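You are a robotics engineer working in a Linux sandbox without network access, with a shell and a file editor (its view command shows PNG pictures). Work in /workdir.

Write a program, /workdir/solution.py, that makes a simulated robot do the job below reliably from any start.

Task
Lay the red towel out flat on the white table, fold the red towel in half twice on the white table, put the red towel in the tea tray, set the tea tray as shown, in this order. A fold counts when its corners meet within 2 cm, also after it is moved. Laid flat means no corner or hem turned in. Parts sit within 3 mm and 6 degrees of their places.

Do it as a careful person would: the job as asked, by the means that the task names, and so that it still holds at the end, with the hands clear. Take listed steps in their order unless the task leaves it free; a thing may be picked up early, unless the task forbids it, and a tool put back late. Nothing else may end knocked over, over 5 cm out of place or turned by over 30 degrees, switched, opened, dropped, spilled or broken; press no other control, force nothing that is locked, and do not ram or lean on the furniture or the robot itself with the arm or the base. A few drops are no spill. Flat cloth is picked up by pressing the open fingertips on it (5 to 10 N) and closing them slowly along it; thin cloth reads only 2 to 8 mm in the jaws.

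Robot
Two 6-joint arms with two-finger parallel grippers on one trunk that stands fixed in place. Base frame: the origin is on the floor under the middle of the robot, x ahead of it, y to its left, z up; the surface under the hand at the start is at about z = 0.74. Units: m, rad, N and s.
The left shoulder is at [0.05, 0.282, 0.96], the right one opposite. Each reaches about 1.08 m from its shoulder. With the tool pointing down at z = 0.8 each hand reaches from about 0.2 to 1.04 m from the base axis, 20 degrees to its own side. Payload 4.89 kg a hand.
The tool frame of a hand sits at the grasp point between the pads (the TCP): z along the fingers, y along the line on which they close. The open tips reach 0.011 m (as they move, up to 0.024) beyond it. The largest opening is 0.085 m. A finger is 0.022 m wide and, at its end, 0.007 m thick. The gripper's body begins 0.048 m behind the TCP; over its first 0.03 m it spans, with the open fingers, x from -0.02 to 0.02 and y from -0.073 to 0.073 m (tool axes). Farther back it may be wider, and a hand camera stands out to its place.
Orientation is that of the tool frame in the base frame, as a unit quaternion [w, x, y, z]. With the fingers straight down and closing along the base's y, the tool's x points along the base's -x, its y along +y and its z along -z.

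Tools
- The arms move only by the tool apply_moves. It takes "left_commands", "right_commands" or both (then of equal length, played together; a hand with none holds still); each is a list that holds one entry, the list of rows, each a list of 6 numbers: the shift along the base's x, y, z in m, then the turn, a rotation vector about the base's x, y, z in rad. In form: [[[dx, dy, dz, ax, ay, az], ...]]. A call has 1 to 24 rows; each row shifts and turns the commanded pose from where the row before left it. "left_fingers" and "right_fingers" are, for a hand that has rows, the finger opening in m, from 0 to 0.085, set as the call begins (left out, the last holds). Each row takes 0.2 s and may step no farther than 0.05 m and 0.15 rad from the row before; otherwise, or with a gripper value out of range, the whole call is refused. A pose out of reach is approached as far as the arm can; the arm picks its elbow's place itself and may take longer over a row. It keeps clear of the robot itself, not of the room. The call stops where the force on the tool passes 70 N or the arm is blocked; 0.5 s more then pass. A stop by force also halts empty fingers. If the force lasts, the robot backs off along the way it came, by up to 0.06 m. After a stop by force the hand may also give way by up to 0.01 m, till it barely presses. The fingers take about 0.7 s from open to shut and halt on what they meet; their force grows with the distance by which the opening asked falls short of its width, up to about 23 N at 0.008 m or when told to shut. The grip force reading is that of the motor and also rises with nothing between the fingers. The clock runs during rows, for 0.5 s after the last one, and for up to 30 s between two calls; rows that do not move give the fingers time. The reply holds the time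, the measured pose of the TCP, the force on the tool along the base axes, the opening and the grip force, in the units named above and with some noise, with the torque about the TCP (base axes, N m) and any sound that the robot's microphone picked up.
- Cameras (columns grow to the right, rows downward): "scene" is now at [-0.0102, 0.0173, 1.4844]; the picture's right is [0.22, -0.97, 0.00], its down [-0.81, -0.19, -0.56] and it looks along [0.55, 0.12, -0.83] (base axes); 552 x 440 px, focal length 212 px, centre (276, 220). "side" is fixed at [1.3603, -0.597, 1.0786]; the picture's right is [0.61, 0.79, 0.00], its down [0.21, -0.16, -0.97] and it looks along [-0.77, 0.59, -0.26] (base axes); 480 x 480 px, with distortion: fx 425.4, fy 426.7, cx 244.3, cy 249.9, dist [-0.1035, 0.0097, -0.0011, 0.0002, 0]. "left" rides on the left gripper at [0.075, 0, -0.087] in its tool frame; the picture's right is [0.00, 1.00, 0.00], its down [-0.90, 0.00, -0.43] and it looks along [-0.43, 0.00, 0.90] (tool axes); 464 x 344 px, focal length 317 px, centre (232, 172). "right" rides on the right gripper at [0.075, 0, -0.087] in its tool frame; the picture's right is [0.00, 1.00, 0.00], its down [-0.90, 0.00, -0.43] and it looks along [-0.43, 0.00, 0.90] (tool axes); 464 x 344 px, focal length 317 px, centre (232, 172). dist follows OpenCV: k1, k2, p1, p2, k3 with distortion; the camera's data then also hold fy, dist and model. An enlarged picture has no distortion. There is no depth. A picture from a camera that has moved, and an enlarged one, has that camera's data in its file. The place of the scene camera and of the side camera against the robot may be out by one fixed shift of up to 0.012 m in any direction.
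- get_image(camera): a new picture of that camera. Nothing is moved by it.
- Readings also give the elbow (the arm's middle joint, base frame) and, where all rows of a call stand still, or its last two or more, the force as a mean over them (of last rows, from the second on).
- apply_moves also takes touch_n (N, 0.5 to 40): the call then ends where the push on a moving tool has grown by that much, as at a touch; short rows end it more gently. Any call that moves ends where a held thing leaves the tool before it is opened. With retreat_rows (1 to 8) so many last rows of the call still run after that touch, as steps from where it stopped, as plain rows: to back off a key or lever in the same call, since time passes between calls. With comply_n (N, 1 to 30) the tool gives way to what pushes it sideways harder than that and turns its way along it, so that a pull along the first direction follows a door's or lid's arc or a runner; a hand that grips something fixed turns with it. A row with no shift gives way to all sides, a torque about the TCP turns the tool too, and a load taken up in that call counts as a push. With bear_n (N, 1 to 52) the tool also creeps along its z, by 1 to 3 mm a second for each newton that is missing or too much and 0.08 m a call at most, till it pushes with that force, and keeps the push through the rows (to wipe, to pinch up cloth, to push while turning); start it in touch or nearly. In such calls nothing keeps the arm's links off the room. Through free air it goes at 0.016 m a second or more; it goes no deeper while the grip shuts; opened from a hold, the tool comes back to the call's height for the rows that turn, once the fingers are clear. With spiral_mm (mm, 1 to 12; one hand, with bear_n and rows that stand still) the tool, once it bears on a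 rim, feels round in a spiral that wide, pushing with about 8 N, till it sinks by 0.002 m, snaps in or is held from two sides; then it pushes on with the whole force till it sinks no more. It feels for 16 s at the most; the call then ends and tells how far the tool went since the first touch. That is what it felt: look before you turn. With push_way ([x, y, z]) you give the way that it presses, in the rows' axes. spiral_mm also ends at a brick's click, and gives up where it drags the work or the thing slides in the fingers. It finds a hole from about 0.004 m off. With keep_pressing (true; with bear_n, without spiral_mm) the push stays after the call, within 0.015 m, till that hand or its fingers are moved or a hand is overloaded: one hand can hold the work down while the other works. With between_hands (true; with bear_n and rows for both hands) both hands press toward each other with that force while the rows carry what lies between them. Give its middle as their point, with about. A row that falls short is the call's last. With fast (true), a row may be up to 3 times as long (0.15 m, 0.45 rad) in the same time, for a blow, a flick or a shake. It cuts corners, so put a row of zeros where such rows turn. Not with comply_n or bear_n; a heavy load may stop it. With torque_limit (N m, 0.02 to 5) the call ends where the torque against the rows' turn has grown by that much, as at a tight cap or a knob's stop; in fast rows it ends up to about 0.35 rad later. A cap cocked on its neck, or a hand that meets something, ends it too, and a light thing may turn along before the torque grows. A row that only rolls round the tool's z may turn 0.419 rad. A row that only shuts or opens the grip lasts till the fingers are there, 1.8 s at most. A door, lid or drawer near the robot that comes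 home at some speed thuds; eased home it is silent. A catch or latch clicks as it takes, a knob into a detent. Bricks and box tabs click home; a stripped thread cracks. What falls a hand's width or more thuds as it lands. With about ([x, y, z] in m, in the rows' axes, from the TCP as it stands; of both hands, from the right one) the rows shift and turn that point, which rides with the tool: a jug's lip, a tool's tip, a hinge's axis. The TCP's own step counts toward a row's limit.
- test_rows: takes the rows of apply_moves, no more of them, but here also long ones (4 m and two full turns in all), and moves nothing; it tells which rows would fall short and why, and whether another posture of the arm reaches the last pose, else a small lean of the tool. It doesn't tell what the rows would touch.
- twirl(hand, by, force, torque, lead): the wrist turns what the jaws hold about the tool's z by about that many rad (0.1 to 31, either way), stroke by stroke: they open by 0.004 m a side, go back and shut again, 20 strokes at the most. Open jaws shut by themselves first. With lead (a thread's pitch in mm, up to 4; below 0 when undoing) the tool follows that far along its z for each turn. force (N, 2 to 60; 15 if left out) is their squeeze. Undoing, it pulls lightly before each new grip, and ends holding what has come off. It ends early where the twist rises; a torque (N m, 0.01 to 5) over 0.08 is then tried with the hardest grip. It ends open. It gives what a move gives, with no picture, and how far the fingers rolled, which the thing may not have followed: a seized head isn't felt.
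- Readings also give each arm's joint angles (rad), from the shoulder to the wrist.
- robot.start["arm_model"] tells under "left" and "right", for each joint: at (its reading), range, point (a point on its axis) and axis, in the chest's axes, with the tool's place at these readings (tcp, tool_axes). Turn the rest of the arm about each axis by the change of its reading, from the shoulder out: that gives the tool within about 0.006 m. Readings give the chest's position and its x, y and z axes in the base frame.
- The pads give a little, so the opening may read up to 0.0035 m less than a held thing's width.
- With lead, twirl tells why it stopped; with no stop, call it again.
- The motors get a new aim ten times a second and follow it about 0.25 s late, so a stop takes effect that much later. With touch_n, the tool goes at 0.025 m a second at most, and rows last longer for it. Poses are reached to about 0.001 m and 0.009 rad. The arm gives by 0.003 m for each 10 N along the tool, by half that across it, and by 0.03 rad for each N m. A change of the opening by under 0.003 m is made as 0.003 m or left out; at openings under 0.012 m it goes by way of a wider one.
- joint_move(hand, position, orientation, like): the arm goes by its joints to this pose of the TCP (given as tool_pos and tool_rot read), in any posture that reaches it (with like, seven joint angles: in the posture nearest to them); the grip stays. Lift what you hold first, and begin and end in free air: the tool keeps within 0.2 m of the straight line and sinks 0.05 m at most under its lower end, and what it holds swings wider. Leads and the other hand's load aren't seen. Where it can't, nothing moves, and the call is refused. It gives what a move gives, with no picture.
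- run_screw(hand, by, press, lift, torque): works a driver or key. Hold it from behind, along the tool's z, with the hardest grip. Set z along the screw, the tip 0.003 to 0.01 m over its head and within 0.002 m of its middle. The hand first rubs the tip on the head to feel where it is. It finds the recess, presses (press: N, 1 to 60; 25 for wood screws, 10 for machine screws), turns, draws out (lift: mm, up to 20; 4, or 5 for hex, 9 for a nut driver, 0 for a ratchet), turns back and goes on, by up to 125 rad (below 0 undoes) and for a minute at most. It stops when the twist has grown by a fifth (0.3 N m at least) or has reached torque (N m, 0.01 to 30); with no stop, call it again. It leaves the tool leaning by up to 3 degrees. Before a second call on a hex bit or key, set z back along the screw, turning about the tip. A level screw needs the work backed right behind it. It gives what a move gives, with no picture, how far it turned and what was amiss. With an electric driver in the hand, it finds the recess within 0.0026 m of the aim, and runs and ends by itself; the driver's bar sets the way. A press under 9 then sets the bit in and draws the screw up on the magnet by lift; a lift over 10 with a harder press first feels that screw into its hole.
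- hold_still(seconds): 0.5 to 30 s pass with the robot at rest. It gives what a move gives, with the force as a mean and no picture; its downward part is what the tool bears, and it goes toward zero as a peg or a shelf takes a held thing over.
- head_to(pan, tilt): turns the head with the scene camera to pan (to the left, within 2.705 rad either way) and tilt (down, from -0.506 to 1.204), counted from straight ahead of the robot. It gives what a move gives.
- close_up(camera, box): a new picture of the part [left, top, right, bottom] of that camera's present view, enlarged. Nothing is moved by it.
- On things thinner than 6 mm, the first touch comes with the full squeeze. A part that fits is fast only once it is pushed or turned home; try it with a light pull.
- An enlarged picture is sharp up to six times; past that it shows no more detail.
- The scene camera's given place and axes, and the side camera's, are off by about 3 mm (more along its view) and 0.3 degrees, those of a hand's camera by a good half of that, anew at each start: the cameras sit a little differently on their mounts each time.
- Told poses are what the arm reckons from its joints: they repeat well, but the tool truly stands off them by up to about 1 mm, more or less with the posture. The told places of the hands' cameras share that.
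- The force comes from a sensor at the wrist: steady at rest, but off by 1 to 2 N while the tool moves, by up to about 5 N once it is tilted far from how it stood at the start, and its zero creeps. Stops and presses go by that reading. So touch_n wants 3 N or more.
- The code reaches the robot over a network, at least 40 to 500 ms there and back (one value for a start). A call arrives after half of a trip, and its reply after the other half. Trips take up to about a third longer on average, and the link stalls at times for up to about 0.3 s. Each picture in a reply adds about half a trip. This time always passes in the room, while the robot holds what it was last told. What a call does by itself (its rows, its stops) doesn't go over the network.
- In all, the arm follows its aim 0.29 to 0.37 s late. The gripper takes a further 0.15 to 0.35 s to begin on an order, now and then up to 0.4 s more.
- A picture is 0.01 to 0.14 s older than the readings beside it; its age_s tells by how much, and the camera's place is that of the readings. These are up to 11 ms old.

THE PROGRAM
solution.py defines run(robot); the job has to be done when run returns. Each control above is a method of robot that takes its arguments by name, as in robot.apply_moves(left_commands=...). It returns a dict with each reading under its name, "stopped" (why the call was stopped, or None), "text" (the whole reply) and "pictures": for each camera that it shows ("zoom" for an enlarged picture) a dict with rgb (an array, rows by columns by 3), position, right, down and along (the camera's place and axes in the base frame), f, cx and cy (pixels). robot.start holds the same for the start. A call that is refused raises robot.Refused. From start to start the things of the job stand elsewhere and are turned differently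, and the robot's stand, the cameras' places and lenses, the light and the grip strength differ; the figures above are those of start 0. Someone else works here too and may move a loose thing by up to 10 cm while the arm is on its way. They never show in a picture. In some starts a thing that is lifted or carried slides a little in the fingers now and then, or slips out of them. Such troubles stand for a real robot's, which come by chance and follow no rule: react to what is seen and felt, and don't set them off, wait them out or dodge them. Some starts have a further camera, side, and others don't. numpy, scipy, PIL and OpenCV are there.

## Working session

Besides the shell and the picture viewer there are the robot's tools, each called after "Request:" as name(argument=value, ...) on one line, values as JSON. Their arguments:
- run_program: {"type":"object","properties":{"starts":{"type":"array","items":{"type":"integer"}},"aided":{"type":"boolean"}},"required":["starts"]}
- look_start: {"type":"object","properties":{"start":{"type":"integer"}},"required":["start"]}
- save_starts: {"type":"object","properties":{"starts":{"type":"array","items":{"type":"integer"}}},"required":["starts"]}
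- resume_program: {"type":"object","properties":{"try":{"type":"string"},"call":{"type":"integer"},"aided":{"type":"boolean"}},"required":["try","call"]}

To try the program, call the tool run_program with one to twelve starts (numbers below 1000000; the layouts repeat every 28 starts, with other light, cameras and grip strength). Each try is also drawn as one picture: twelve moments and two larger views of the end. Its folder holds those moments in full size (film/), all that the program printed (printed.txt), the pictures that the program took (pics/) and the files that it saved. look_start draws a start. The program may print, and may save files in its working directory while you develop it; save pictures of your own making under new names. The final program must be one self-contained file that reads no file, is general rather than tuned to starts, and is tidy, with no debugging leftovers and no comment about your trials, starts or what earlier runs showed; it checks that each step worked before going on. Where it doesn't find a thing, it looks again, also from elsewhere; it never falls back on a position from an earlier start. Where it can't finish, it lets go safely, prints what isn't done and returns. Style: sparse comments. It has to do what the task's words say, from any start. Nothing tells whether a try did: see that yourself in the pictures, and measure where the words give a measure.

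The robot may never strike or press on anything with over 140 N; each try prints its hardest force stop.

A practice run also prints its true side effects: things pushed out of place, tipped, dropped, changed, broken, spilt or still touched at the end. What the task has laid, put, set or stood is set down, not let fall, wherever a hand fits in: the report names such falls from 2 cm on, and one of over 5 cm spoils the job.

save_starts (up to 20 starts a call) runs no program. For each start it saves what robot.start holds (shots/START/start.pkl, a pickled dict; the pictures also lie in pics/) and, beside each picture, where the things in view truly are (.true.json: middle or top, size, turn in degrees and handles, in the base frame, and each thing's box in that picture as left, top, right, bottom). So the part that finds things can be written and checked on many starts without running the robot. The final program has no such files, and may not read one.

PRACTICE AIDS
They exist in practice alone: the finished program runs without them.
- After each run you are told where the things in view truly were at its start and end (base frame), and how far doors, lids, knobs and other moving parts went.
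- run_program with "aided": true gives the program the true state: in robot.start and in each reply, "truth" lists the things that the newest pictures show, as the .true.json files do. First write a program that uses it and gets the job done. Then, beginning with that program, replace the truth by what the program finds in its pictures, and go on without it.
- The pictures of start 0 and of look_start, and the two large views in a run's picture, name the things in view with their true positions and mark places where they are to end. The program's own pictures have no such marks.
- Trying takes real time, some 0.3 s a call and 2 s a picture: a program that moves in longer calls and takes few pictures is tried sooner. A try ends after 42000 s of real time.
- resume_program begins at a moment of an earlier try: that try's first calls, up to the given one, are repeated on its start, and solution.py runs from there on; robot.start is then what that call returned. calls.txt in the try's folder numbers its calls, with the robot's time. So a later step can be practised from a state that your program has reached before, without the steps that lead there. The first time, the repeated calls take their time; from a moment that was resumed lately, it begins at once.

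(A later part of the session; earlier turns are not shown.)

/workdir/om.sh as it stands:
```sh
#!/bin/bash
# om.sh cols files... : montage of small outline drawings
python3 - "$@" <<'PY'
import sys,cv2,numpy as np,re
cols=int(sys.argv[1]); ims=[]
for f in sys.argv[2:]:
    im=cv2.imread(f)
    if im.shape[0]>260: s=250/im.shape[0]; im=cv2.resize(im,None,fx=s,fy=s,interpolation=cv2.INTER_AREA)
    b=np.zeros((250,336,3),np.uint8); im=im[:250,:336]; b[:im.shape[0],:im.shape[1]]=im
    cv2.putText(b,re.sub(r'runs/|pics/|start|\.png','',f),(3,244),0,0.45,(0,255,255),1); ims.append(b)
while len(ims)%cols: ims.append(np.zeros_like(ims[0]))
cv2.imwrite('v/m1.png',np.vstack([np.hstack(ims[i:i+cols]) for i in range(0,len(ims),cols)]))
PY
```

Request:
run_program(starts=[0,1,2,4,5,6,8,10,13], aided=true)

```text
start 0: the program ran to its end; ended at 244 s after 96 calls; force stops 0; side effects: none; picture: runs/034_start0/film.png
truly, at the start (base frame, m): red towel middle [0.93, -0.049, 0.768], its own corners [[0.955, -0.044, 0.741], [1.036, -0.049, 0.741], [0.87, -0.022, 0.755], [0.772, -0.105, 0.743]], 17% lying open; white table top [0.87, 0.085, 0.74], turned 0.0 degrees; tea tray top [0.395, -0.138, 0.744], turned 0.0 degrees; glass holder middle [0.287, 0.107, 0.755], turned 26.0 degrees; gold-rimmed tea glass middle [0.281, 0.184, 0.78], turned -85.0 degrees; glass holder middle [0.367, 0.111, 0.755], turned -7.0 degrees; gold-rimmed tea glass middle [0.378, 0.196, 0.78], turned -30.0 degrees; glass holder middle [0.515, 0.098, 0.755], turned 3.0 degrees; gold-rimmed tea glass middle [0.469, 0.184, 0.78], turned 67.0 degrees; sugar shaker middle [0.591, 0.19, 0.772], turned -4.0 degrees; tea tray leaflet middle [0.44, 0.344, 0.873], turned 0.0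 degrees; tea tray middle [0.395, -0.095, 0.752], turned 0.0 degrees; upholstery button middle [0.52, 0.5, 0.806], turned 90.0 degrees; button press lever middle [0.375, 0.582, 1.125], turned to -0.0 degrees (shut 0.0, open 80.0); upholstery button middle [0.52, 0.545, 0.806], turned 90.0 degrees; button press ram middle [0.36, 0.55, 0.896], slid to 0.0 (shut 0.0, open 0.042)
truly, at the end (base frame, m): red towel middle [0.855, -0.039, 0.745], its own corners [[0.996, 0.192, 0.751], [0.688, 0.171, 0.741], [0.785, -0.241, 0.741], [0.985, -0.223, 0.741]], 82% lying open; white table top [0.87, 0.085, 0.74], turned 0.0 degrees; tea tray top [0.395, -0.138, 0.744], turned 0.0 degrees; glass holder middle [0.287, 0.107, 0.755], turned 26.0 degrees; gold-rimmed tea glass middle [0.281, 0.184, 0.78], turned -85.0 degrees; glass holder middle [0.367, 0.111, 0.755], turned -7.0 degrees; gold-rimmed tea glass middle [0.378, 0.196, 0.78], turned -30.0 degrees; glass holder middle [0.515, 0.098, 0.755], turned 3.0 degrees; gold-rimmed tea glass middle [0.469, 0.184, 0.78], turned 67.0 degrees; sugar shaker middle [0.591, 0.19, 0.772], turned -4.0 degrees
truly, parts that move: button press lever turns from 0 (shut) to 80 (open) degrees: -0 at the start, -0 to -0 on the way, -0 at the end; button press ram slides from 0 (shut) to 42 (open) mm: 0 at the start, 0 to 0 on the way, 0 at the end

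start 1: the program ran to its end; ended at 218 s after 96 calls; force stops 0; side effects: none; picture: runs/034_start1/film.png
truly, at the start (base frame, m): red towel middle [0.93, -0.049, 0.768], its own corners [[0.955, -0.044, 0.741], [1.036, -0.049, 0.741], [0.87, -0.022, 0.755], [0.772, -0.105, 0.743]], 17% lying open; white table top [0.87, 0.085, 0.74], turned 0.0 degrees; tea tray top [0.395, -0.138, 0.744], turned 0.0 degrees; glass holder middle [0.262, 0.101, 0.755], turned 26.0 degrees; gold-rimmed tea glass middle [0.239, 0.189, 0.78], turned -7.0 degrees; glass holder middle [0.365, 0.111, 0.755], turned 13.0 degrees; gold-rimmed tea glass middle [0.326, 0.189, 0.78], turned -16.0 degrees; glass holder middle [0.444, 0.099, 0.755], turned 1.0 degrees; gold-rimmed tea glass middle [0.447, 0.189, 0.78], turned 50.0 degrees; sugar shaker middle [0.519, 0.099, 0.772], turned -3.0 degrees; tea tray leaflet middle [0.44, 0.344, 0.873], turned 0.0 degrees; tea tray middle [0.395, -0.095, 0.752], turned 0.0 degrees; upholstery button middle [0.52, 0.545, 0.806], turned 90.0 degrees; fixings tray middle [0.66, 0.57, 0.82], turned 90.0 degrees; button press lever middle [0.375, 0.582, 1.125], turned to -0.0 degrees (shut 0.0, open 80.0); hex nut middle [0.641, 0.582, 0.809], turned 91.0 degrees
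truly, at the end (base frame, m): red towel middle [0.82, -0.042, 0.743], its own corners [[0.984, 0.176, 0.75], [0.709, 0.17, 0.741], [0.678, -0.247, 0.741], [0.945, -0.25, 0.745]], 87% lying open; white table top [0.87, 0.085, 0.74], turned 0.0 degrees; tea tray top [0.395, -0.138, 0.744], turned 0.0 degrees; glass holder middle [0.262, 0.101, 0.755], turned 26.0 degrees; gold-rimmed tea glass middle [0.239, 0.189, 0.78], turned -7.0 degrees; glass holder middle [0.365, 0.111, 0.755], turned 13.0 degrees; gold-rimmed tea glass middle [0.326, 0.189, 0.78], turned -16.0 degrees; glass holder middle [0.444, 0.099, 0.755], turned 1.0 degrees; gold-rimmed tea glass middle [0.447, 0.189, 0.78], turned 50.0 degrees; sugar shaker middle [0.519, 0.099, 0.772], turned -3.0 degrees
truly, parts that move: button press lever turns from 0 (shut) to 80 (open) degrees: -0 at the start, -0 to -0 on the way, -0 at the end; button press ram slides from 0 (shut) to 42 (open) mm: 0 at the start, 0 to 0 on the way, 0 at the end

start 2: the program ran to its end; ended at 316 s after 120 calls; force stops 0; side effects: none; picture: runs/034_start2/film.png
truly, at the start (base frame, m): red towel middle [0.93, -0.099, 0.768], its own corners [[0.955, -0.094, 0.741], [1.036, -0.099, 0.741], [0.87, -0.072, 0.755], [0.772, -0.155, 0.743]], 17% lying open; white table top [0.87, 0.035, 0.74], turned 0.0 degrees; tea tray top [0.395, -0.188, 0.744], turned 0.0 degrees; glass holder middle [0.251, 0.057, 0.755], turned -169.0 degrees; gold-rimmed tea glass middle [0.256, 0.137, 0.78], turned 135.0 degrees; glass holder middle [0.344, 0.059, 0.755], turned -13.0 degrees; gold-rimmed tea glass middle [0.34, 0.137, 0.78], turned -141.0 degrees; glass holder middle [0.415, 0.14, 0.755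], turned -179.0 degrees; gold-rimmed tea glass middle [0.523, 0.148, 0.78], turned -92.0 degrees; sugar shaker middle [0.516, 0.071, 0.772], turned 171.0 degrees; hex nut middle [0.686, 0.458, 0.809], turned 93.0 degrees; hex nut middle [0.642, 0.46, 0.809], turned 89.0 degrees; hex nut middle [0.686, 0.495, 0.809], turned 92.0 degrees; hex nut middle [0.64, 0.493, 0.809], turned 90.0 degrees; fixings tray middle [0.66, 0.52, 0.82], turned 90.0 degrees; hex nut middle [0.685, 0.53, 0.809], turned 92.0 degrees
truly, at the end (base frame, m): red towel middle [0.83, -0.069, 0.743], its own corners [[0.981, 0.156, 0.741], [0.673, 0.15, 0.741], [0.675, -0.286, 0.741], [0.94, -0.273, 0.741]], 91% lying open; white table top [0.87, 0.035, 0.74], turned 0.0 degrees; tea tray top [0.395, -0.188, 0.744], turned 0.0 degrees; glass holder middle [0.251, 0.057, 0.755], turned -169.0 degrees; gold-rimmed tea glass middle [0.256, 0.137, 0.78], turned 135.0 degrees; glass holder middle [0.344, 0.059, 0.755], turned -13.0 degrees; gold-rimmed tea glass middle [0.34, 0.137, 0.78], turned -141.0 degrees; glass holder middle [0.415, 0.14, 0.755], turned -179.0 degrees; gold-rimmed tea glass middle [0.523, 0.148, 0.78], turned -92.0 degrees; sugar shaker middle [0.516, 0.071, 0.772], turned 171.0 degrees
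truly, parts that move: button press lever turns from 0 (shut) to 80 (open) degrees: -0 at the start, -0 to -0 on the way, -0 at the end

start 4: the program ran to its end; ended at 233 s after 99 calls; force stops 0; side effects: none; picture: runs/034_start4/film.png
truly, at the start (base frame, m): red towel middle [0.93, -0.049, 0.768], its own corners [[0.955, -0.044, 0.741], [1.036, -0.049, 0.741], [0.87, -0.022, 0.755], [0.772, -0.105, 0.743]], 17% lying open; white table top [0.87, 0.085, 0.74], turned 0.0 degrees; tea tray top [0.395, -0.138, 0.744], turned 0.0 degrees; glass holder middle [0.259, 0.127, 0.755], turned 7.0 degrees; gold-rimmed tea glass middle [0.287, 0.202, 0.78], turned -10.0 degrees; glass holder middle [0.34, 0.102, 0.755], turned -13.0 degrees; gold-rimmed tea glass middle [0.358, 0.189, 0.78], turned 3.0 degrees; glass holder middle [0.424, 0.106, 0.755], turned -176.0 degrees; gold-rimmed tea glass middle [0.435, 0.177, 0.78], turned -6.0 degrees; sugar shaker middle [0.518, 0.16, 0.772], turned -59.0 degrees; hex nut middle [0.686, 0.508, 0.809], turned 93.0 degrees; hex nut middle [0.642, 0.51, 0.809], turned 89.0 degrees; hex nut middle [0.686, 0.545, 0.809], turned 92.0 degrees; hex nut middle [0.64, 0.543, 0.809], turned 90.0 degrees; fixings tray middle [0.66, 0.57, 0.82], turned 90.0 degrees; hex nut middle [0.685, 0.58, 0.809], turned 92.0 degrees
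truly, at the end (base frame, m): red towel middle [0.816, -0.015, 0.747], its own corners [[0.918, 0.201, 0.741], [0.68, 0.184, 0.741], [0.675, -0.239, 0.75], [0.91, -0.181, 0.746]], 77% lying open; white table top [0.87, 0.085, 0.74], turned 0.0 degrees; tea tray top [0.395, -0.138, 0.744], turned 0.0 degrees; glass holder middle [0.259, 0.127, 0.755], turned 7.0 degrees; gold-rimmed tea glass middle [0.287, 0.202, 0.78], turned -10.0 degrees; glass holder middle [0.34, 0.102, 0.755], turned -13.0 degrees; gold-rimmed tea glass middle [0.358, 0.189, 0.78], turned 3.0 degrees; glass holder middle [0.424, 0.106, 0.755], turned -176.0 degrees; gold-rimmed tea glass middle [0.435, 0.177, 0.78], turned -6.0 degrees; sugar shaker middle [0.518, 0.16, 0.772], turned -59.0 degrees
truly, parts that move: button press lever turns from 0 (shut) to 80 (open) degrees: -0 at the start, -0 to -0 on the way, -0 at the end

start 5: the program ran to its end; ended at 217 s after 99 calls; force stops 0; side effects: none; picture: runs/034_start5/film.png
truly, at the start (base frame, m): red towel middle [0.93, -0.049, 0.768], its own corners [[0.955, -0.044, 0.741], [1.036, -0.049, 0.741], [0.87, -0.022, 0.755], [0.772, -0.105, 0.743]], 17% lying open; white table top [0.87, 0.085, 0.74], turned 0.0 degrees; tea tray top [0.395, -0.138, 0.744], turned 0.0 degrees; glass holder middle [0.27, 0.093, 0.755], turned 5.0 degrees; gold-rimmed tea glass middle [0.27, 0.175, 0.78], turned 3.0 degrees; glass holder middle [0.34, 0.094, 0.755], turned -6.0 degrees; gold-rimmed tea glass middle [0.337, 0.177, 0.78], turned 0.0 degrees; glass holder middle [0.439, 0.102, 0.755], turned 10.0 degrees; gold-rimmed tea glass middle [0.432, 0.18, 0.78], turned -2.0 degrees; sugar shaker middle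 [0.519, 0.156, 0.772], turned -8.0 degrees; tea tray leaflet middle [0.432, 0.341, 0.873], turned -1.0 degrees; upholstery button middle [0.52, 0.5, 0.806], turned 90.0 degrees; upholstery button middle [0.52, 0.545, 0.806], turned 90.0 degrees; button press ram middle [0.36, 0.55, 0.896], slid to 0.0 (shut 0.0, open 0.042); fixings tray middle [0.66, 0.57, 0.82], turned 90.0 degrees; upholstery button middle [0.52, 0.59, 0.806], turned 90.0 degrees
truly, at the end (base frame, m): red towel middle [0.861, -0.038, 0.743], its own corners [[1.0, 0.191, 0.744], [0.713, 0.155, 0.741], [0.745, -0.28, 0.743], [1.001, -0.232, 0.756]], 89% lying open; white table top [0.87, 0.085, 0.74], turned 0.0 degrees; tea tray top [0.395, -0.138, 0.744], turned 0.0 degrees; glass holder middle [0.27, 0.093, 0.755], turned 5.0 degrees; gold-rimmed tea glass middle [0.27, 0.175, 0.78], turned 3.0 degrees; glass holder middle [0.34, 0.094, 0.755], turned -6.0 degrees; gold-rimmed tea glass middle [0.337, 0.177, 0.78], turned 0.0 degrees; glass holder middle [0.439, 0.102, 0.755], turned 10.0 degrees; gold-rimmed tea glass middle [0.432, 0.18, 0.78], turned -2.0 degrees; sugar shaker middle [0.519, 0.156, 0.772], turned -8.0 degrees
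truly, parts that move: button press ram slides from 0 (shut) to 42 (open) mm: 0 at the start, 0 to 0 on the way, 0 at the end; button press lever turns from 0 (shut) to 80 (open) degrees: -0 at the start, -0 to -0 on the way, -0 at the end

start 6: the program ran to its end; ended at 248 s after 99 calls; force stops 0; side effects: none; picture: runs/034_start6/film.png
truly, at the start (base frame, m): red towel middle [0.93, -0.099, 0.768], its own corners [[0.955, -0.094, 0.741], [1.036, -0.099, 0.741], [0.87, -0.072, 0.755], [0.772, -0.155, 0.743]], 17% lying open; white table top [0.87, 0.035, 0.74], turned 0.0 degrees; tea tray top [0.395, -0.188, 0.744], turned 0.0 degrees; glass holder middle [0.245, 0.059, 0.755], turned -5.0 degrees; gold-rimmed tea glass middle [0.253, 0.128, 0.78], turned -179.0 degrees; glass holder middle [0.334, 0.047, 0.755], turned -3.0 degrees; gold-rimmed tea glass middle [0.345, 0.126, 0.78], turned 7.0 degrees; glass holder middle [0.539, 0.046, 0.755], turned 118.0 degrees; gold-rimmed tea glass middle [0.43, 0.078, 0.78], turned 7.0 degrees; sugar shaker middle [0.542, 0.131, 0.772], turned 49.0 degrees; tea tray leaflet middle [0.44, 0.298, 0.873], turned -1.0 degrees; tea tray middle [0.395, -0.145, 0.752], turned 0.0 degrees; upholstery button middle [0.52, 0.45, 0.806], turned 90.0 degrees; button press lever middle [0.375, 0.532, 1.125], turned to -0.0 degrees (shut 0.0, open 80.0); button press ram middle [0.36, 0.5, 0.896], slid to 0.0 (shut 0.0, open 0.042); upholstery button middle [0.52, 0.495, 0.806], turned 90.0 degrees
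truly, at the end (base frame, m): red towel middle [0.827, -0.075, 0.743], its own corners [[0.969, 0.157, 0.743], [0.685, 0.133, 0.741], [0.666, -0.279, 0.753], [0.921, -0.267, 0.741]], 88% lying open; white table top [0.87, 0.035, 0.74], turned 0.0 degrees; tea tray top [0.395, -0.188, 0.744], turned 0.0 degrees; glass holder middle [0.245, 0.059, 0.755], turned -5.0 degrees; gold-rimmed tea glass middle [0.253, 0.128, 0.78], turned -179.0 degrees; glass holder middle [0.334, 0.047, 0.755], turned -3.0 degrees; gold-rimmed tea glass middle [0.345, 0.126, 0.78], turned 7.0 degrees; glass holder middle [0.539, 0.046, 0.755], turned 118.0 degrees; gold-rimmed tea glass middle [0.43, 0.078, 0.78], turned 7.0 degrees; sugar shaker middle [0.542, 0.131, 0.772], turned 49.0 degrees
truly, parts that move: button press lever turns from 0 (shut) to 80 (open) degrees: -0 at the start, -0 to -0 on the way, -0 at the end; button press ram slides from 0 (shut) to 42 (open) mm: 0 at the start, 0 to 0 on the way, 0 at the end

start 8: the program ran to its end; ended at 252 s after 103 calls; force stops 0; side effects: none; picture: runs/034_start8/film.png
truly, at the start (base frame, m): red towel middle [0.93, -0.049, 0.768], its own corners [[0.955, -0.044, 0.741], [1.036, -0.049, 0.741], [0.87, -0.022, 0.755], [0.772, -0.105, 0.743]], 17% lying open; white table top [0.87, 0.085, 0.74], turned 0.0 degrees; tea tray top [0.395, -0.138, 0.744], turned 0.0 degrees; glass holder middle [0.256, 0.097, 0.755], turned 16.0 degrees; gold-rimmed tea glass middle [0.291, 0.177, 0.78], turned 1.0 degrees; glass holder middle [0.357, 0.107, 0.755], turned -4.0 degrees; gold-rimmed tea glass middle [0.367, 0.192, 0.78], turned -4.0 degrees; glass holder middle [0.442, 0.113, 0.755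], turned 164.0 degrees; gold-rimmed tea glass middle [0.507, 0.193, 0.78], turned 142.0 degrees; sugar shaker middle [0.605, 0.191, 0.772], turned 1.0 degrees; tea tray leaflet middle [0.44, 0.344, 0.873], turned 0.0 degrees; tea tray middle [0.395, -0.095, 0.752], turned 0.0 degrees; fixings tray middle [0.66, 0.57, 0.82], turned 90.0 degrees; upholstery button middle [0.52, 0.59, 0.806], turned 90.0 degrees; upholstery button middle [0.52, 0.635, 0.806], turned 90.0 degrees
truly, at the end (base frame, m): red towel middle [0.829, -0.019, 0.744], its own corners [[0.995, 0.195, 0.741], [0.707, 0.206, 0.749], [0.66, -0.224, 0.743], [0.938, -0.225, 0.741]], 87% lying open; white table top [0.87, 0.085, 0.74], turned 0.0 degrees; tea tray top [0.395, -0.138, 0.744], turned 0.0 degrees; glass holder middle [0.256, 0.097, 0.755], turned 16.0 degrees; gold-rimmed tea glass middle [0.291, 0.177, 0.78], turned 1.0 degrees; glass holder middle [0.357, 0.107, 0.755], turned -4.0 degrees; gold-rimmed tea glass middle [0.367, 0.192, 0.78], turned -4.0 degrees; glass holder middle [0.442, 0.113, 0.755], turned 164.0 degrees; gold-rimmed tea glass middle [0.507, 0.193, 0.78], turned 142.0 degrees; sugar shaker middle [0.605, 0.191, 0.772], turned 1.0 degrees

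start 10: the program ran to its end; ended at 250 s after 99 calls; force stops 0; side effects: none; picture: runs/034_start10/film.png
truly, at the start (base frame, m): red towel middle [0.93, -0.049, 0.768], its own corners [[0.955, -0.044, 0.741], [1.036, -0.049, 0.741], [0.87, -0.022, 0.755], [0.772, -0.105, 0.743]], 17% lying open; white table top [0.87, 0.085, 0.74], turned 0.0 degrees; tea tray top [0.395, -0.138, 0.744], turned 0.0 degrees; glass holder middle [0.25, 0.093, 0.755], turned -97.0 degrees; gold-rimmed tea glass middle [0.286, 0.192, 0.78], turned 6.0 degrees; glass holder middle [0.572, 0.199, 0.755], turned 175.0 degrees; gold-rimmed tea glass middle [0.368, 0.174, 0.78], turned -4.0 degrees; glass holder middle [0.414, 0.103, 0.755], turned 84.0 degrees; gold-rimmed tea glass middle [0.449, 0.189, 0.78], turned -167.0 degrees; sugar shaker middle [0.511, 0.105, 0.772], turned 17.0 degrees; tea tray leaflet middle [0.44, 0.344, 0.873], turned 0.0 degrees; upholstery button middle [0.52, 0.5, 0.806], turned 90.0 degrees; upholstery button middle [0.52, 0.545, 0.806], turned 90.0 degrees; tea tray middle [0.395, -0.095, 0.752], turned 0.0 degrees; button press ram middle [0.36, 0.55, 0.896], slid to 0.0 (shut 0.0, open 0.042); fixings tray middle [0.66, 0.57, 0.82], turned 90.0 degrees
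truly, at the end (base frame, m): red towel middle [0.859, -0.042, 0.743], its own corners [[1.002, 0.186, 0.744], [0.694, 0.168, 0.741], [0.739, -0.212, 0.741], [0.994, -0.233, 0.744]], 85% lying open; white table top [0.87, 0.085, 0.74], turned 0.0 degrees; tea tray top [0.395, -0.138, 0.744], turned 0.0 degrees; glass holder middle [0.25, 0.093, 0.755], turned -97.0 degrees; gold-rimmed tea glass middle [0.286, 0.192, 0.78], turned 6.0 degrees; glass holder middle [0.572, 0.199, 0.755], turned 175.0 degrees; gold-rimmed tea glass middle [0.368, 0.174, 0.78], turned -4.0 degrees; glass holder middle [0.414, 0.103, 0.755], turned 84.0 degrees; gold-rimmed tea glass middle [0.449, 0.189, 0.78], turned -167.0 degrees; sugar shaker middle [0.511, 0.105, 0.772], turned 17.0 degrees
truly, parts that move: button press ram slides from 0 (shut) to 42 (open) mm: 0 at the start, 0 to 0 on the way, 0 at the end; button press lever turns from 0 (shut) to 80 (open) degrees: -0 at the start, -0 to -0 on the way, -0 at the end

start 13: the program ran to its end; ended at 244 s after 99 calls; force stops 0; side effects: none; picture: runs/034_start13/film.png
truly, at the start (base frame, m): red towel middle [0.93, -0.049, 0.768], its own corners [[0.955, -0.044, 0.741], [1.036, -0.049, 0.741], [0.87, -0.022, 0.755], [0.772, -0.105, 0.743]], 17% lying open; white table top [0.87, 0.085, 0.74], turned 0.0 degrees; tea tray top [0.395, -0.138, 0.744], turned 0.0 degrees; glass holder middle [0.251, 0.107, 0.755], turned -54.0 degrees; gold-rimmed tea glass middle [0.283, 0.194, 0.78], turned -10.0 degrees; glass holder middle [0.359, 0.112, 0.755], turned -24.0 degrees; gold-rimmed tea glass middle [0.401, 0.202, 0.78], turned -12.0 degrees; glass holder middle [0.448, 0.113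, 0.755], turned -8.0 degrees; gold-rimmed tea glass middle [0.5, 0.198, 0.78], turned -124.0 degrees; sugar shaker middle [0.534, 0.112, 0.772], turned -7.0 degrees; tea tray leaflet middle [0.44, 0.344, 0.873], turned 0.0 degrees; upholstery button middle [0.52, 0.5, 0.806], turned 90.0 degrees; upholstery button middle [0.52, 0.545, 0.806], turned 90.0 degrees; hex nut middle [0.64, 0.543, 0.809], turned 90.0 degrees; button press lever middle [0.375, 0.582, 1.125], turned to -0.0 degrees (shut 0.0, open 80.0); button press ram middle [0.36, 0.55, 0.896], slid to 0.0 (shut 0.0, open 0.042)
truly, at the end (base frame, m): red towel middle [0.87, -0.045, 0.743], its own corners [[0.998, 0.193, 0.754], [0.714, 0.142, 0.741], [0.767, -0.29, 0.742], [0.983, -0.238, 0.741]], 87% lying open; white table top [0.87, 0.085, 0.74], turned 0.0 degrees; tea tray top [0.395, -0.138, 0.744], turned 0.0 degrees; glass holder middle [0.251, 0.107, 0.755], turned -54.0 degrees; gold-rimmed tea glass middle [0.283, 0.194, 0.78], turned -10.0 degrees; glass holder middle [0.359, 0.112, 0.755], turned -24.0 degrees; gold-rimmed tea glass middle [0.401, 0.202, 0.78], turned -12.0 degrees; glass holder middle [0.448, 0.113, 0.755], turned -8.0 degrees; gold-rimmed tea glass middle [0.5, 0.198, 0.78], turned -124.0 degrees; sugar shaker middle [0.534, 0.112, 0.772], turned -7.0 degrees
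truly, parts that move: button press lever turns from 0 (shut) to 80 (open) degrees: -0 at the start, -0 to -0 on the way, -0 at the end; button press ram slides from 0 (shut) to 42 (open) mm: 0 at the start, 0 to 0 on the way, 0 at the end
```

```bash
cd /workdir; for n in 0 1 2 4 5 6 8 10 13; do d=runs/034_start$n; echo "## $n $(grep PARAM $d/log.txt | cut -d' ' -f6-) real $(tail -n1 $d/log.txt | cut -c2-5) $(cat $d/printed.txt | head -3 | xargs)"; grep -h "< pinch" $d/log.txt | sed 's/.*w //; s/0\.00//g; s/0\.08[0-9]*/-/; s/0\.05[0-9]*/-/; s/ *$//; s/ /\//' | xargs echo -n "  pinch"; grep "< stretch" $d/log.txt | sed 's/.*stretch //; s/ .*//' | xargs echo "  gaps"; grep "< survey" $d/log.txt | sed 's/.*open //' | xargs echo -n "  open";  grep "> lay_by" $d/log.txt | sed 's/.*hem //' | xargs echo "  ways"; done; ./om.sh 5 $(for n in 0 1 2 4 5 6 8 10 13; do ls runs/034_start$n/o_*_3.png | tail -3; done)
```

```text
## 0 t0] PARAM 0.043 0.035 real  912 
  pinch -/32 28/32 24/32 24/44 24/44 24/36  gaps 0.4811 0.3667 0.3592 0.3581 0.3655
  open 0.17 0.87 0.83 0.77 0.82  ways 1 1 1 1
## 1 t0] PARAM 0.036 0.031 real  838 
  pinch -/37 30/37 22/37 22/37 19/56 19/33  gaps 0.4391 0.3735 0.3731 0.3738 0.383
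  open 0.17 0.85 0.83 0.81 0.87  ways 1 1 1 -1
## 2 t0] PARAM 0.043 0.035 real 1079 
  pinch -/35 23/35 23/31 16/27 35/23 23/16 23/20 08/27 20/27  gaps 0.4797 0.3843 0.3826 0.3841 0.3761
  open 0.17 0.93 0.87 0.85 0.91  ways 1 -1 1 -1
## 4 t0] PARAM 0.05 0.04 real  845 
  pinch -/29 29/29 29/29 20/24 33/24 35/24  gaps 0.4802 0.3608 0.3887 0.3744 0.3604
  open 0.17 0.89 0.91 0.85 0.77  ways 1 -1 -1 -1
## 5 t0] PARAM 0.043 0.035 real  763 
  pinch -/32 35/32 25/32 32/27 25/40 27/0.0105  gaps 0.4805 0.3777 0.3706 0.3577 0.3671
  open 0.17 0.91 0.88 0.9 0.89  ways 1 1 1 1
## 6 t0] PARAM 0.05 0.04 real  883 
  pinch -/36 20/36 28/36 25/28 25/28 28/36  gaps 0.4786 0.3569 0.3791 0.3751 0.3726
  open 0.17 0.89 0.91 0.89 0.88  ways 1 -1 -1 -1
## 8 t0] PARAM 0.05 0.04 real  949 
  pinch -/35 24/35 24/32 28/18 28/32 28/32 21/24  gaps 0.4701 0.3726 0.3553 0.3558 0.3554
  open 0.17 0.92 0.87 0.8 0.87  ways 1 1 1 -1
## 10 t0] PARAM 0.05 0.04 real  906 
  pinch -/41 32/41 27/35 24/24 32/35 32/49  gaps 0.4363 0.363 0.3484 0.3528 0.3582
  open 0.17 0.86 0.85 0.84 0.85  ways 1 1 1 1
## 13 t0] PARAM 0.043 0.035 real  844 
  pinch -/28 28/28 24/28 24/24 24/20 24/28  gaps 0.4797 0.3704 0.3966 0.3784 0.3811
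  open 0.17 0.89 0.89 0.87 0.87  ways 1 -1 1 1
```

View /workdir/v/m1.png

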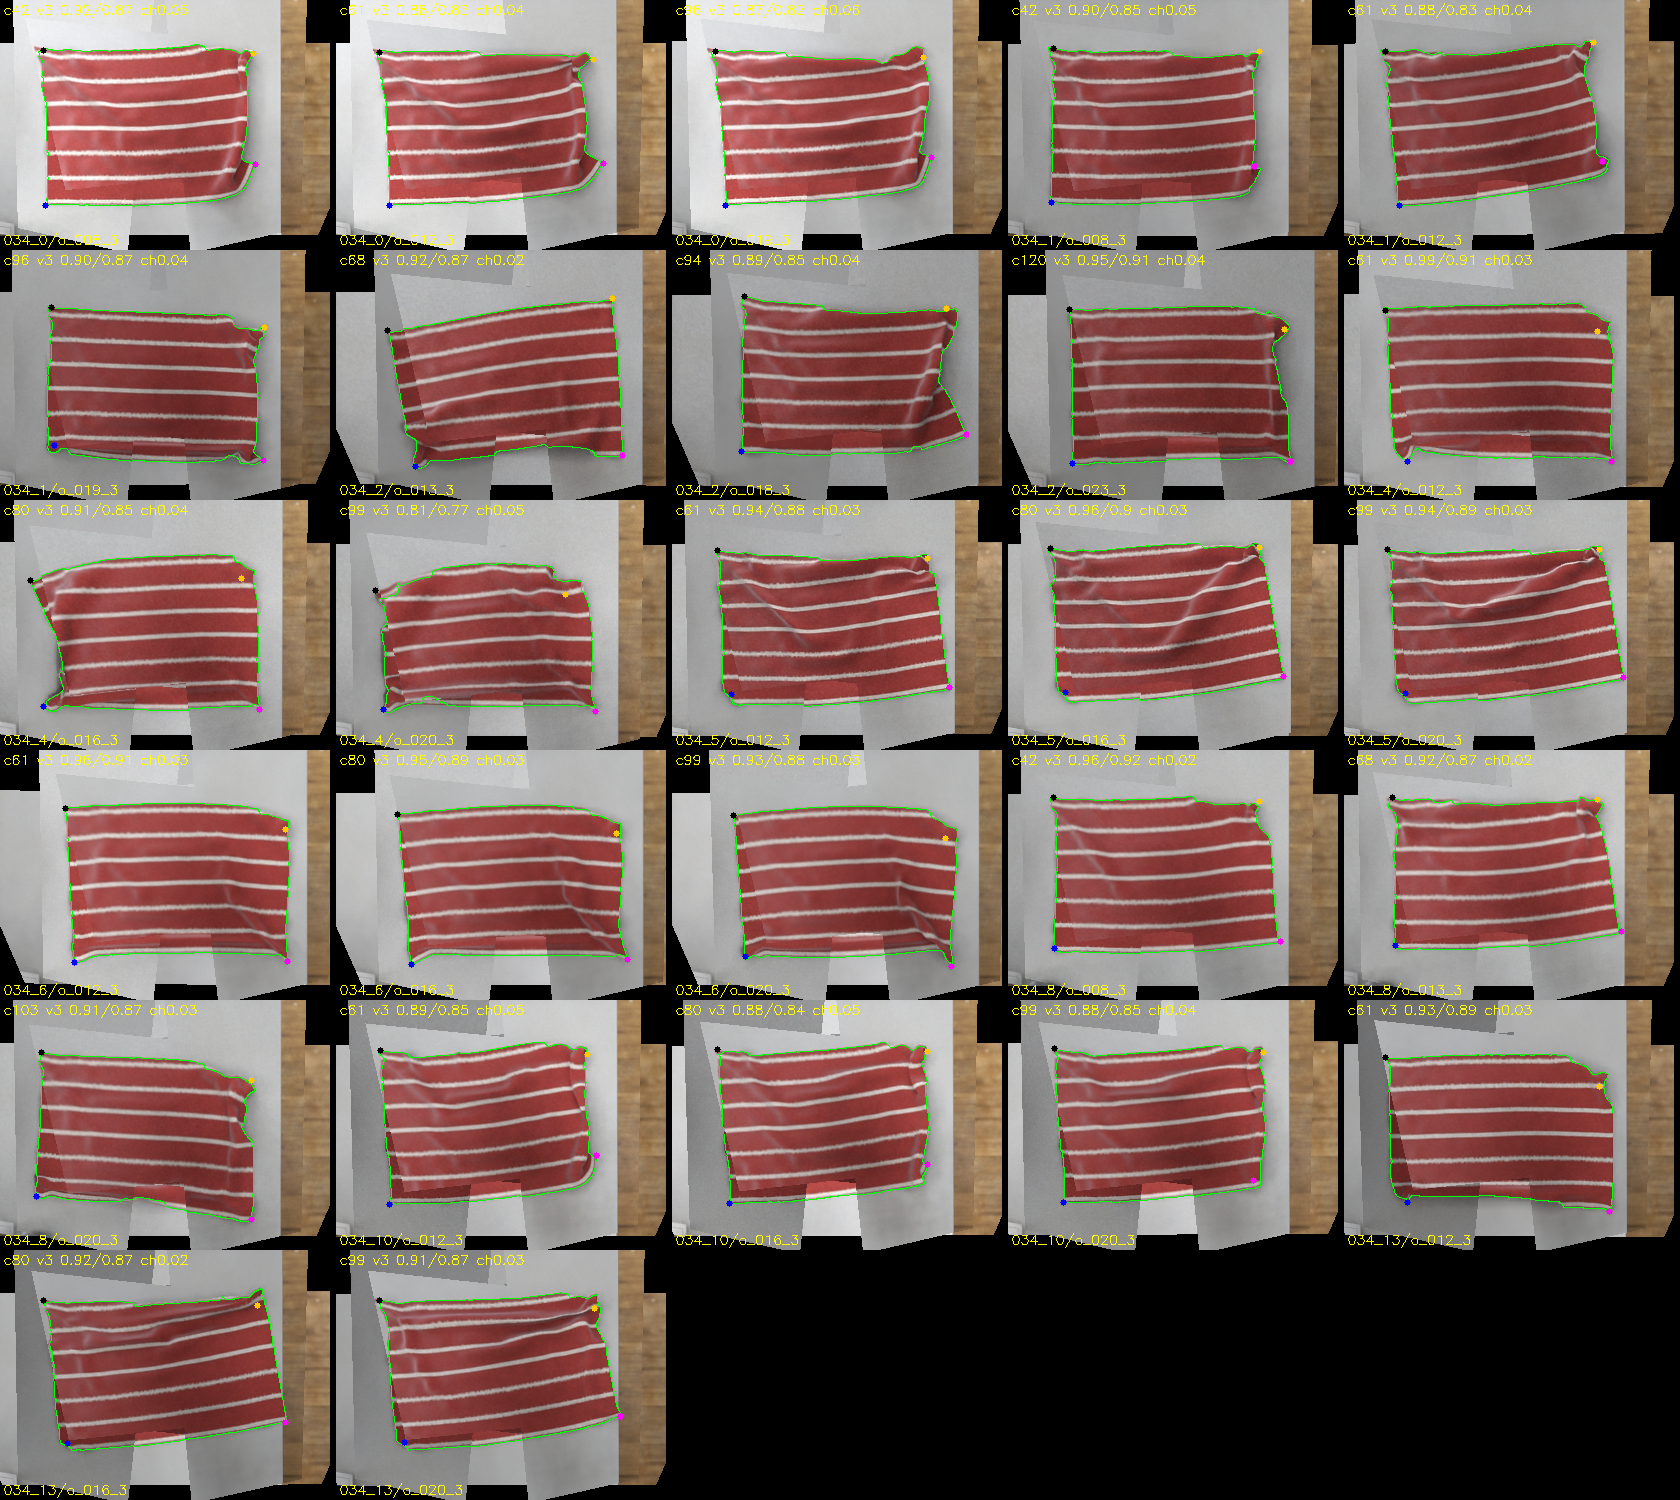

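```bash
cd /workdir && cat src/a_base.py src/b_arms.py
```

```text
"""Lay the red towel flat, fold it twice, put it in the tea tray and set the tray."""
from collections import namedtuple

import cv2
import numpy as np
from scipy import ndimage, optimize
from scipy.spatial.transform import Rotation

HANDS = ("left", "right")
SIDE = {"left": 1, "right": -1}
TABLE_Z = 0.74
CLOTH_Z = TABLE_Z + 0.002
OPEN = 0.085
TIP = 0.024  # shut fingertips beyond the TCP
DOWN = np.diag([-1.0, 1.0, -1.0])
X, Y = np.eye(2)


class Trouble(Exception):
    """A step did not work."""


def turn(x=0.0, y=0.0, z=0.0):
    return Rotation.from_rotvec([x, y, z]).as_matrix()


def unit(v):
    return np.asarray(v, float) / max(np.linalg.norm(v), 1e-9)


def heading(angle):
    return np.array([np.cos(angle), np.sin(angle)])


def bearing(v):
    return float(np.arctan2(v[1], v[0]))


def left_of(v):
    return np.array([-v[1], v[0]])


def wrap(angle):
    return (angle + np.pi) % (2 * np.pi) - np.pi


def dist(a, b):
    return float(np.linalg.norm(np.subtract(a, b)))


def disc(radius):
    r = int(round(radius))
    return (np.hypot(*np.mgrid[-r:r + 1, -r:r + 1]) <= r + 0.3).astype(np.uint8)


class View:
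    """A hand-camera picture with its geometry."""

    def __init__(self, picture, opening=OPEN):
        self.rgb = self.balanced(np.asarray(picture["rgb"], np.float32))
        self.origin = np.asarray(picture["position"], float)
        self.axes = np.array([picture["right"], picture["down"], picture["along"]], float)
        self.f = picture["f"]
        self.centre = np.array([picture["cx"], picture["cy"]]) - 0.5
        rows, cols = np.indices(self.rgb.shape[:2])
        below, beside = (rows - self.centre[1]) / self.f, abs(cols - self.centre[0]) / self.f
        above_fingers = below < 0.05 + 8 * opening ** 2
        self.clear = (above_fingers | (beside < 4 * opening - 0.025)).astype(np.float32)

    @staticmethod
    def balanced(rgb):
        """The picture with the colour cast of the table taken out."""
        px = rgb.reshape(-1, 3)
        top, low = px.max(1), px.min(1)
        grey = px[(top - low < 0.22 * top) & (top > 90) & (top < 250)]
        if len(grey) < 500:
            return rgb
        cast = np.median(grey / grey.mean(1, keepdims=True), axis=0)
        clipped = np.clip((rgb.min(2, keepdims=True) - 235) / 20, 0, 1)
        return (rgb / (cast + (1 - cast) * clipped)).astype(np.float32)

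    def project(self, points):
        d = (np.asarray(points, float) - self.origin) @ self.axes.T
        return self.centre + self.f * d[..., :2] / np.maximum(d[..., 2:], 1e-3)

    def sample(self, image, points):
        uv = self.project(points).astype(np.float32)
        flat = uv.reshape(-1, uv.shape[-2], 2)
        got = cv2.remap(image, flat[..., 0], flat[..., 1], cv2.INTER_LINEAR)
        return got.reshape(uv.shape[:-1] + image.shape[2:])

    def sees(self, points):
        return self.sample(self.clear, points) > 0.99


class Grid:
    """Square cells on a level plane; rows run along x and columns along y."""

    def __init__(self, low, high, step):
        self.low, self.step = np.asarray(low, float), step
        self.x = np.arange(low[0], high[0], step)
        self.y = np.arange(low[1], high[1], step)

    def points(self, z):
        x, y = np.meshgrid(self.x, self.y, indexing="ij")
        return np.stack([x, y, np.full_like(x, z)], -1)

    def place(self, cells):
        return self.low + self.step * np.asarray(cells, float)

    def at(self, image, xy):
        cells = np.moveaxis((np.asarray(xy) - self.low) / self.step, -1, 0)
        return ndimage.map_coordinates(image.astype(np.float32), cells, order=1)


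# ---------------------------------------------------------------- arms

def pose(xy, z, yaw=0.0, lean=(0.0, 0.0)):
    """Place of the shut fingertips, the way the camera faces, and the way the fingertips lean."""
    return np.array([xy[0], xy[1], z, yaw, lean[0], lean[1]], float)


def shifted(p, xy=(0.0, 0.0), z=0.0):
    return p + pose(xy, z)


def rotation(p):
    return turn(x=p[5], y=-p[4]) @ turn(z=p[3]) @ DOWN


def tcp(p):
    return p[:3] - TIP * rotation(p)[:, 2]


def arm_span(hand, p):
    """How far the arm's two long links stretch for a pose, and their bearing."""
    along = rotation(p)[:, 2]
    wrist = tcp(p) - 0.242 * along - [0.06, 0.42 * SIDE[hand], 0.96]
    pan = bearing(wrist) + SIDE[hand] * np.arcsin(min(1, 0.134 / np.linalg.norm(wrist[:2])))
    joint = wrist - 0.1 * unit(np.cross(along, [-np.sin(pan), np.cos(pan), 0]))
    return np.hypot(joint[:2] @ heading(pan), joint[2]), pan


def in_reach(hand, p):
    return arm_span(hand, p)[0] < 0.803


def can_roll(hand, p):
    return abs(arm_span(hand, p)[1] - p[3]) < 2.9


def eased(hand, p):
    """The pose, leaned outward as far as the arm needs to reach it."""
    away = unit([p[0], max(0.0, p[1] - 0.42 * SIDE[hand])])
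    options = [p + pose((0, 0), 0, lean=more * away) for more in np.arange(0, 1.3 - p[4], 0.03)]
    return next((q for q in options if in_reach(hand, q)),
                min(options, key=lambda q: arm_span(hand, q)[0]))


class Arms:
    def __init__(self, robot):
        self.robot = robot
        self.now = dict(robot.start)

    def call(self, tool, **args):
        try:
            reply = getattr(self.robot, tool)(**args)
        except self.robot.Refused as refusal:
            raise Trouble(f"{tool} was refused: {refusal}") from refusal
        self.now.update(reply)
        return reply

    def width(self, hand):
        return self.now[hand + "_grip_width"]

    def force(self, hand):
        return np.array(self.now[hand + "_contact_force"])

    def pose(self, hand):
        w, x, y, z = self.now[hand + "_tool_rot"]
        axes = Rotation.from_quat([x, y, z, w]).as_matrix()
        tips = np.array(self.now[hand + "_tool_pos"]) + TIP * axes[:, 2]
        lean = unit(axes[:2, 2]) * np.arctan2(np.linalg.norm(axes[:2, 2]), -axes[2, 2])
        yaw = bearing((turn(x=lean[1], y=-lean[0]).T @ axes @ DOWN)[:, 0])
        joints = self.now[hand + "_joint angles"]
        rolled = SIDE[hand] * (joints[-1] - joints[0])
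        return pose(tips, tips[2], rolled + wrap(yaw - rolled), lean)

    def look(self, hand):
        return View(self.call("get_image", camera=hand)["pictures"][hand], self.width(hand))

    def rows(self, paths, speed):
        """Rows that take the hands through their poses in step."""
        trails = {hand: [self.pose(hand)] for hand in paths}
        for k in range(max(len(path) for path in paths.values())):
            legs = {hand: (trails[hand][-1], eased(hand, path[min(k, len(path) - 1)]))
                    for hand, path in paths.items()}
            count = 1
            for a, b in legs.values():
                way, swing = dist(a[:3], b[:3]), dist(a[3:], b[3:])
                count = max(count, way / (0.2 * speed), (way + TIP * swing) / 0.049, swing / 0.135)
            for hand, (a, b) in legs.items():
                trails[hand] += list(np.linspace(a, b, int(np.ceil(count)) + 1)[1:])
        rows = {}
        for hand, trail in trails.items():
            turns = Rotation.from_matrix([rotation(p) for p in trail])
            steps = np.diff([tcp(p) for p in trail], axis=0)
            rows[hand] = np.hstack([steps, (turns[1:] * turns[:-1].inv()).as_rotvec()]).tolist()
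        return rows, {hand: trail[-1] for hand, trail in trails.items()}

    def play(self, rows, fingers=None, **options):
        """Run rows; tells why they were stopped, if they were."""
        for first in range(0, max(map(len, rows.values())), 24):
            args = {hand + "_commands": [part[first:first + 24]] for hand, part in rows.items()}
            if fingers is not None:
                args.update({hand + "_fingers": float(fingers) for hand in rows})
            stopped = self.call("apply_moves", **args, **options)["stopped"]
            if stopped:
                return stopped
        return None

    def move(self, paths, speed=0.25, fingers=None, rest=0):
        paths = {hand: np.atleast_2d(path) for hand, path in paths.items()}
        rows, ends = self.rows(paths, speed)
        stopped = self.play({hand: part + [[0.0] * 6] * rest for hand, part in rows.items()}, fingers)
        if stopped:
            raise Trouble(stopped)
        for hand, end in ends.items():
            if dist(self.pose(hand)[:3], end[:3]) > 0.025:
                raise Trouble(f"the {hand} hand fell short")

    def feel(self, hand, goal, newtons):
        """Creep toward a pose; tells whether something resisted on the way."""
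        rows, _ = self.rows({hand: [goal]}, 0.05)
        stopped = self.play(rows, touch_n=newtons)
        if stopped and "left the tool" in stopped:
            raise Trouble(stopped)
        return bool(stopped)

    def grip(self, hands, opening, rows=4, **options):
        self.play({hand: [[0.0] * 6] * rows for hand in hands}, opening, **options)

    def shift(self, hands, xy=(0.0, 0.0), z=0.0, **options):
        self.move({hand: shifted(self.pose(hand), xy, z) for hand in hands}, **options)

    def travel(self, goals, height, **options):
        """Go to poses by way of a safe height."""
        paths = {}
        for hand, goal in goals.items():
            here = self.pose(hand)
            paths[hand] = [shifted(p, z=max(0.0, height - p[2])) for p in (here, goal)] + [goal]
        self.move(paths, **options)
```

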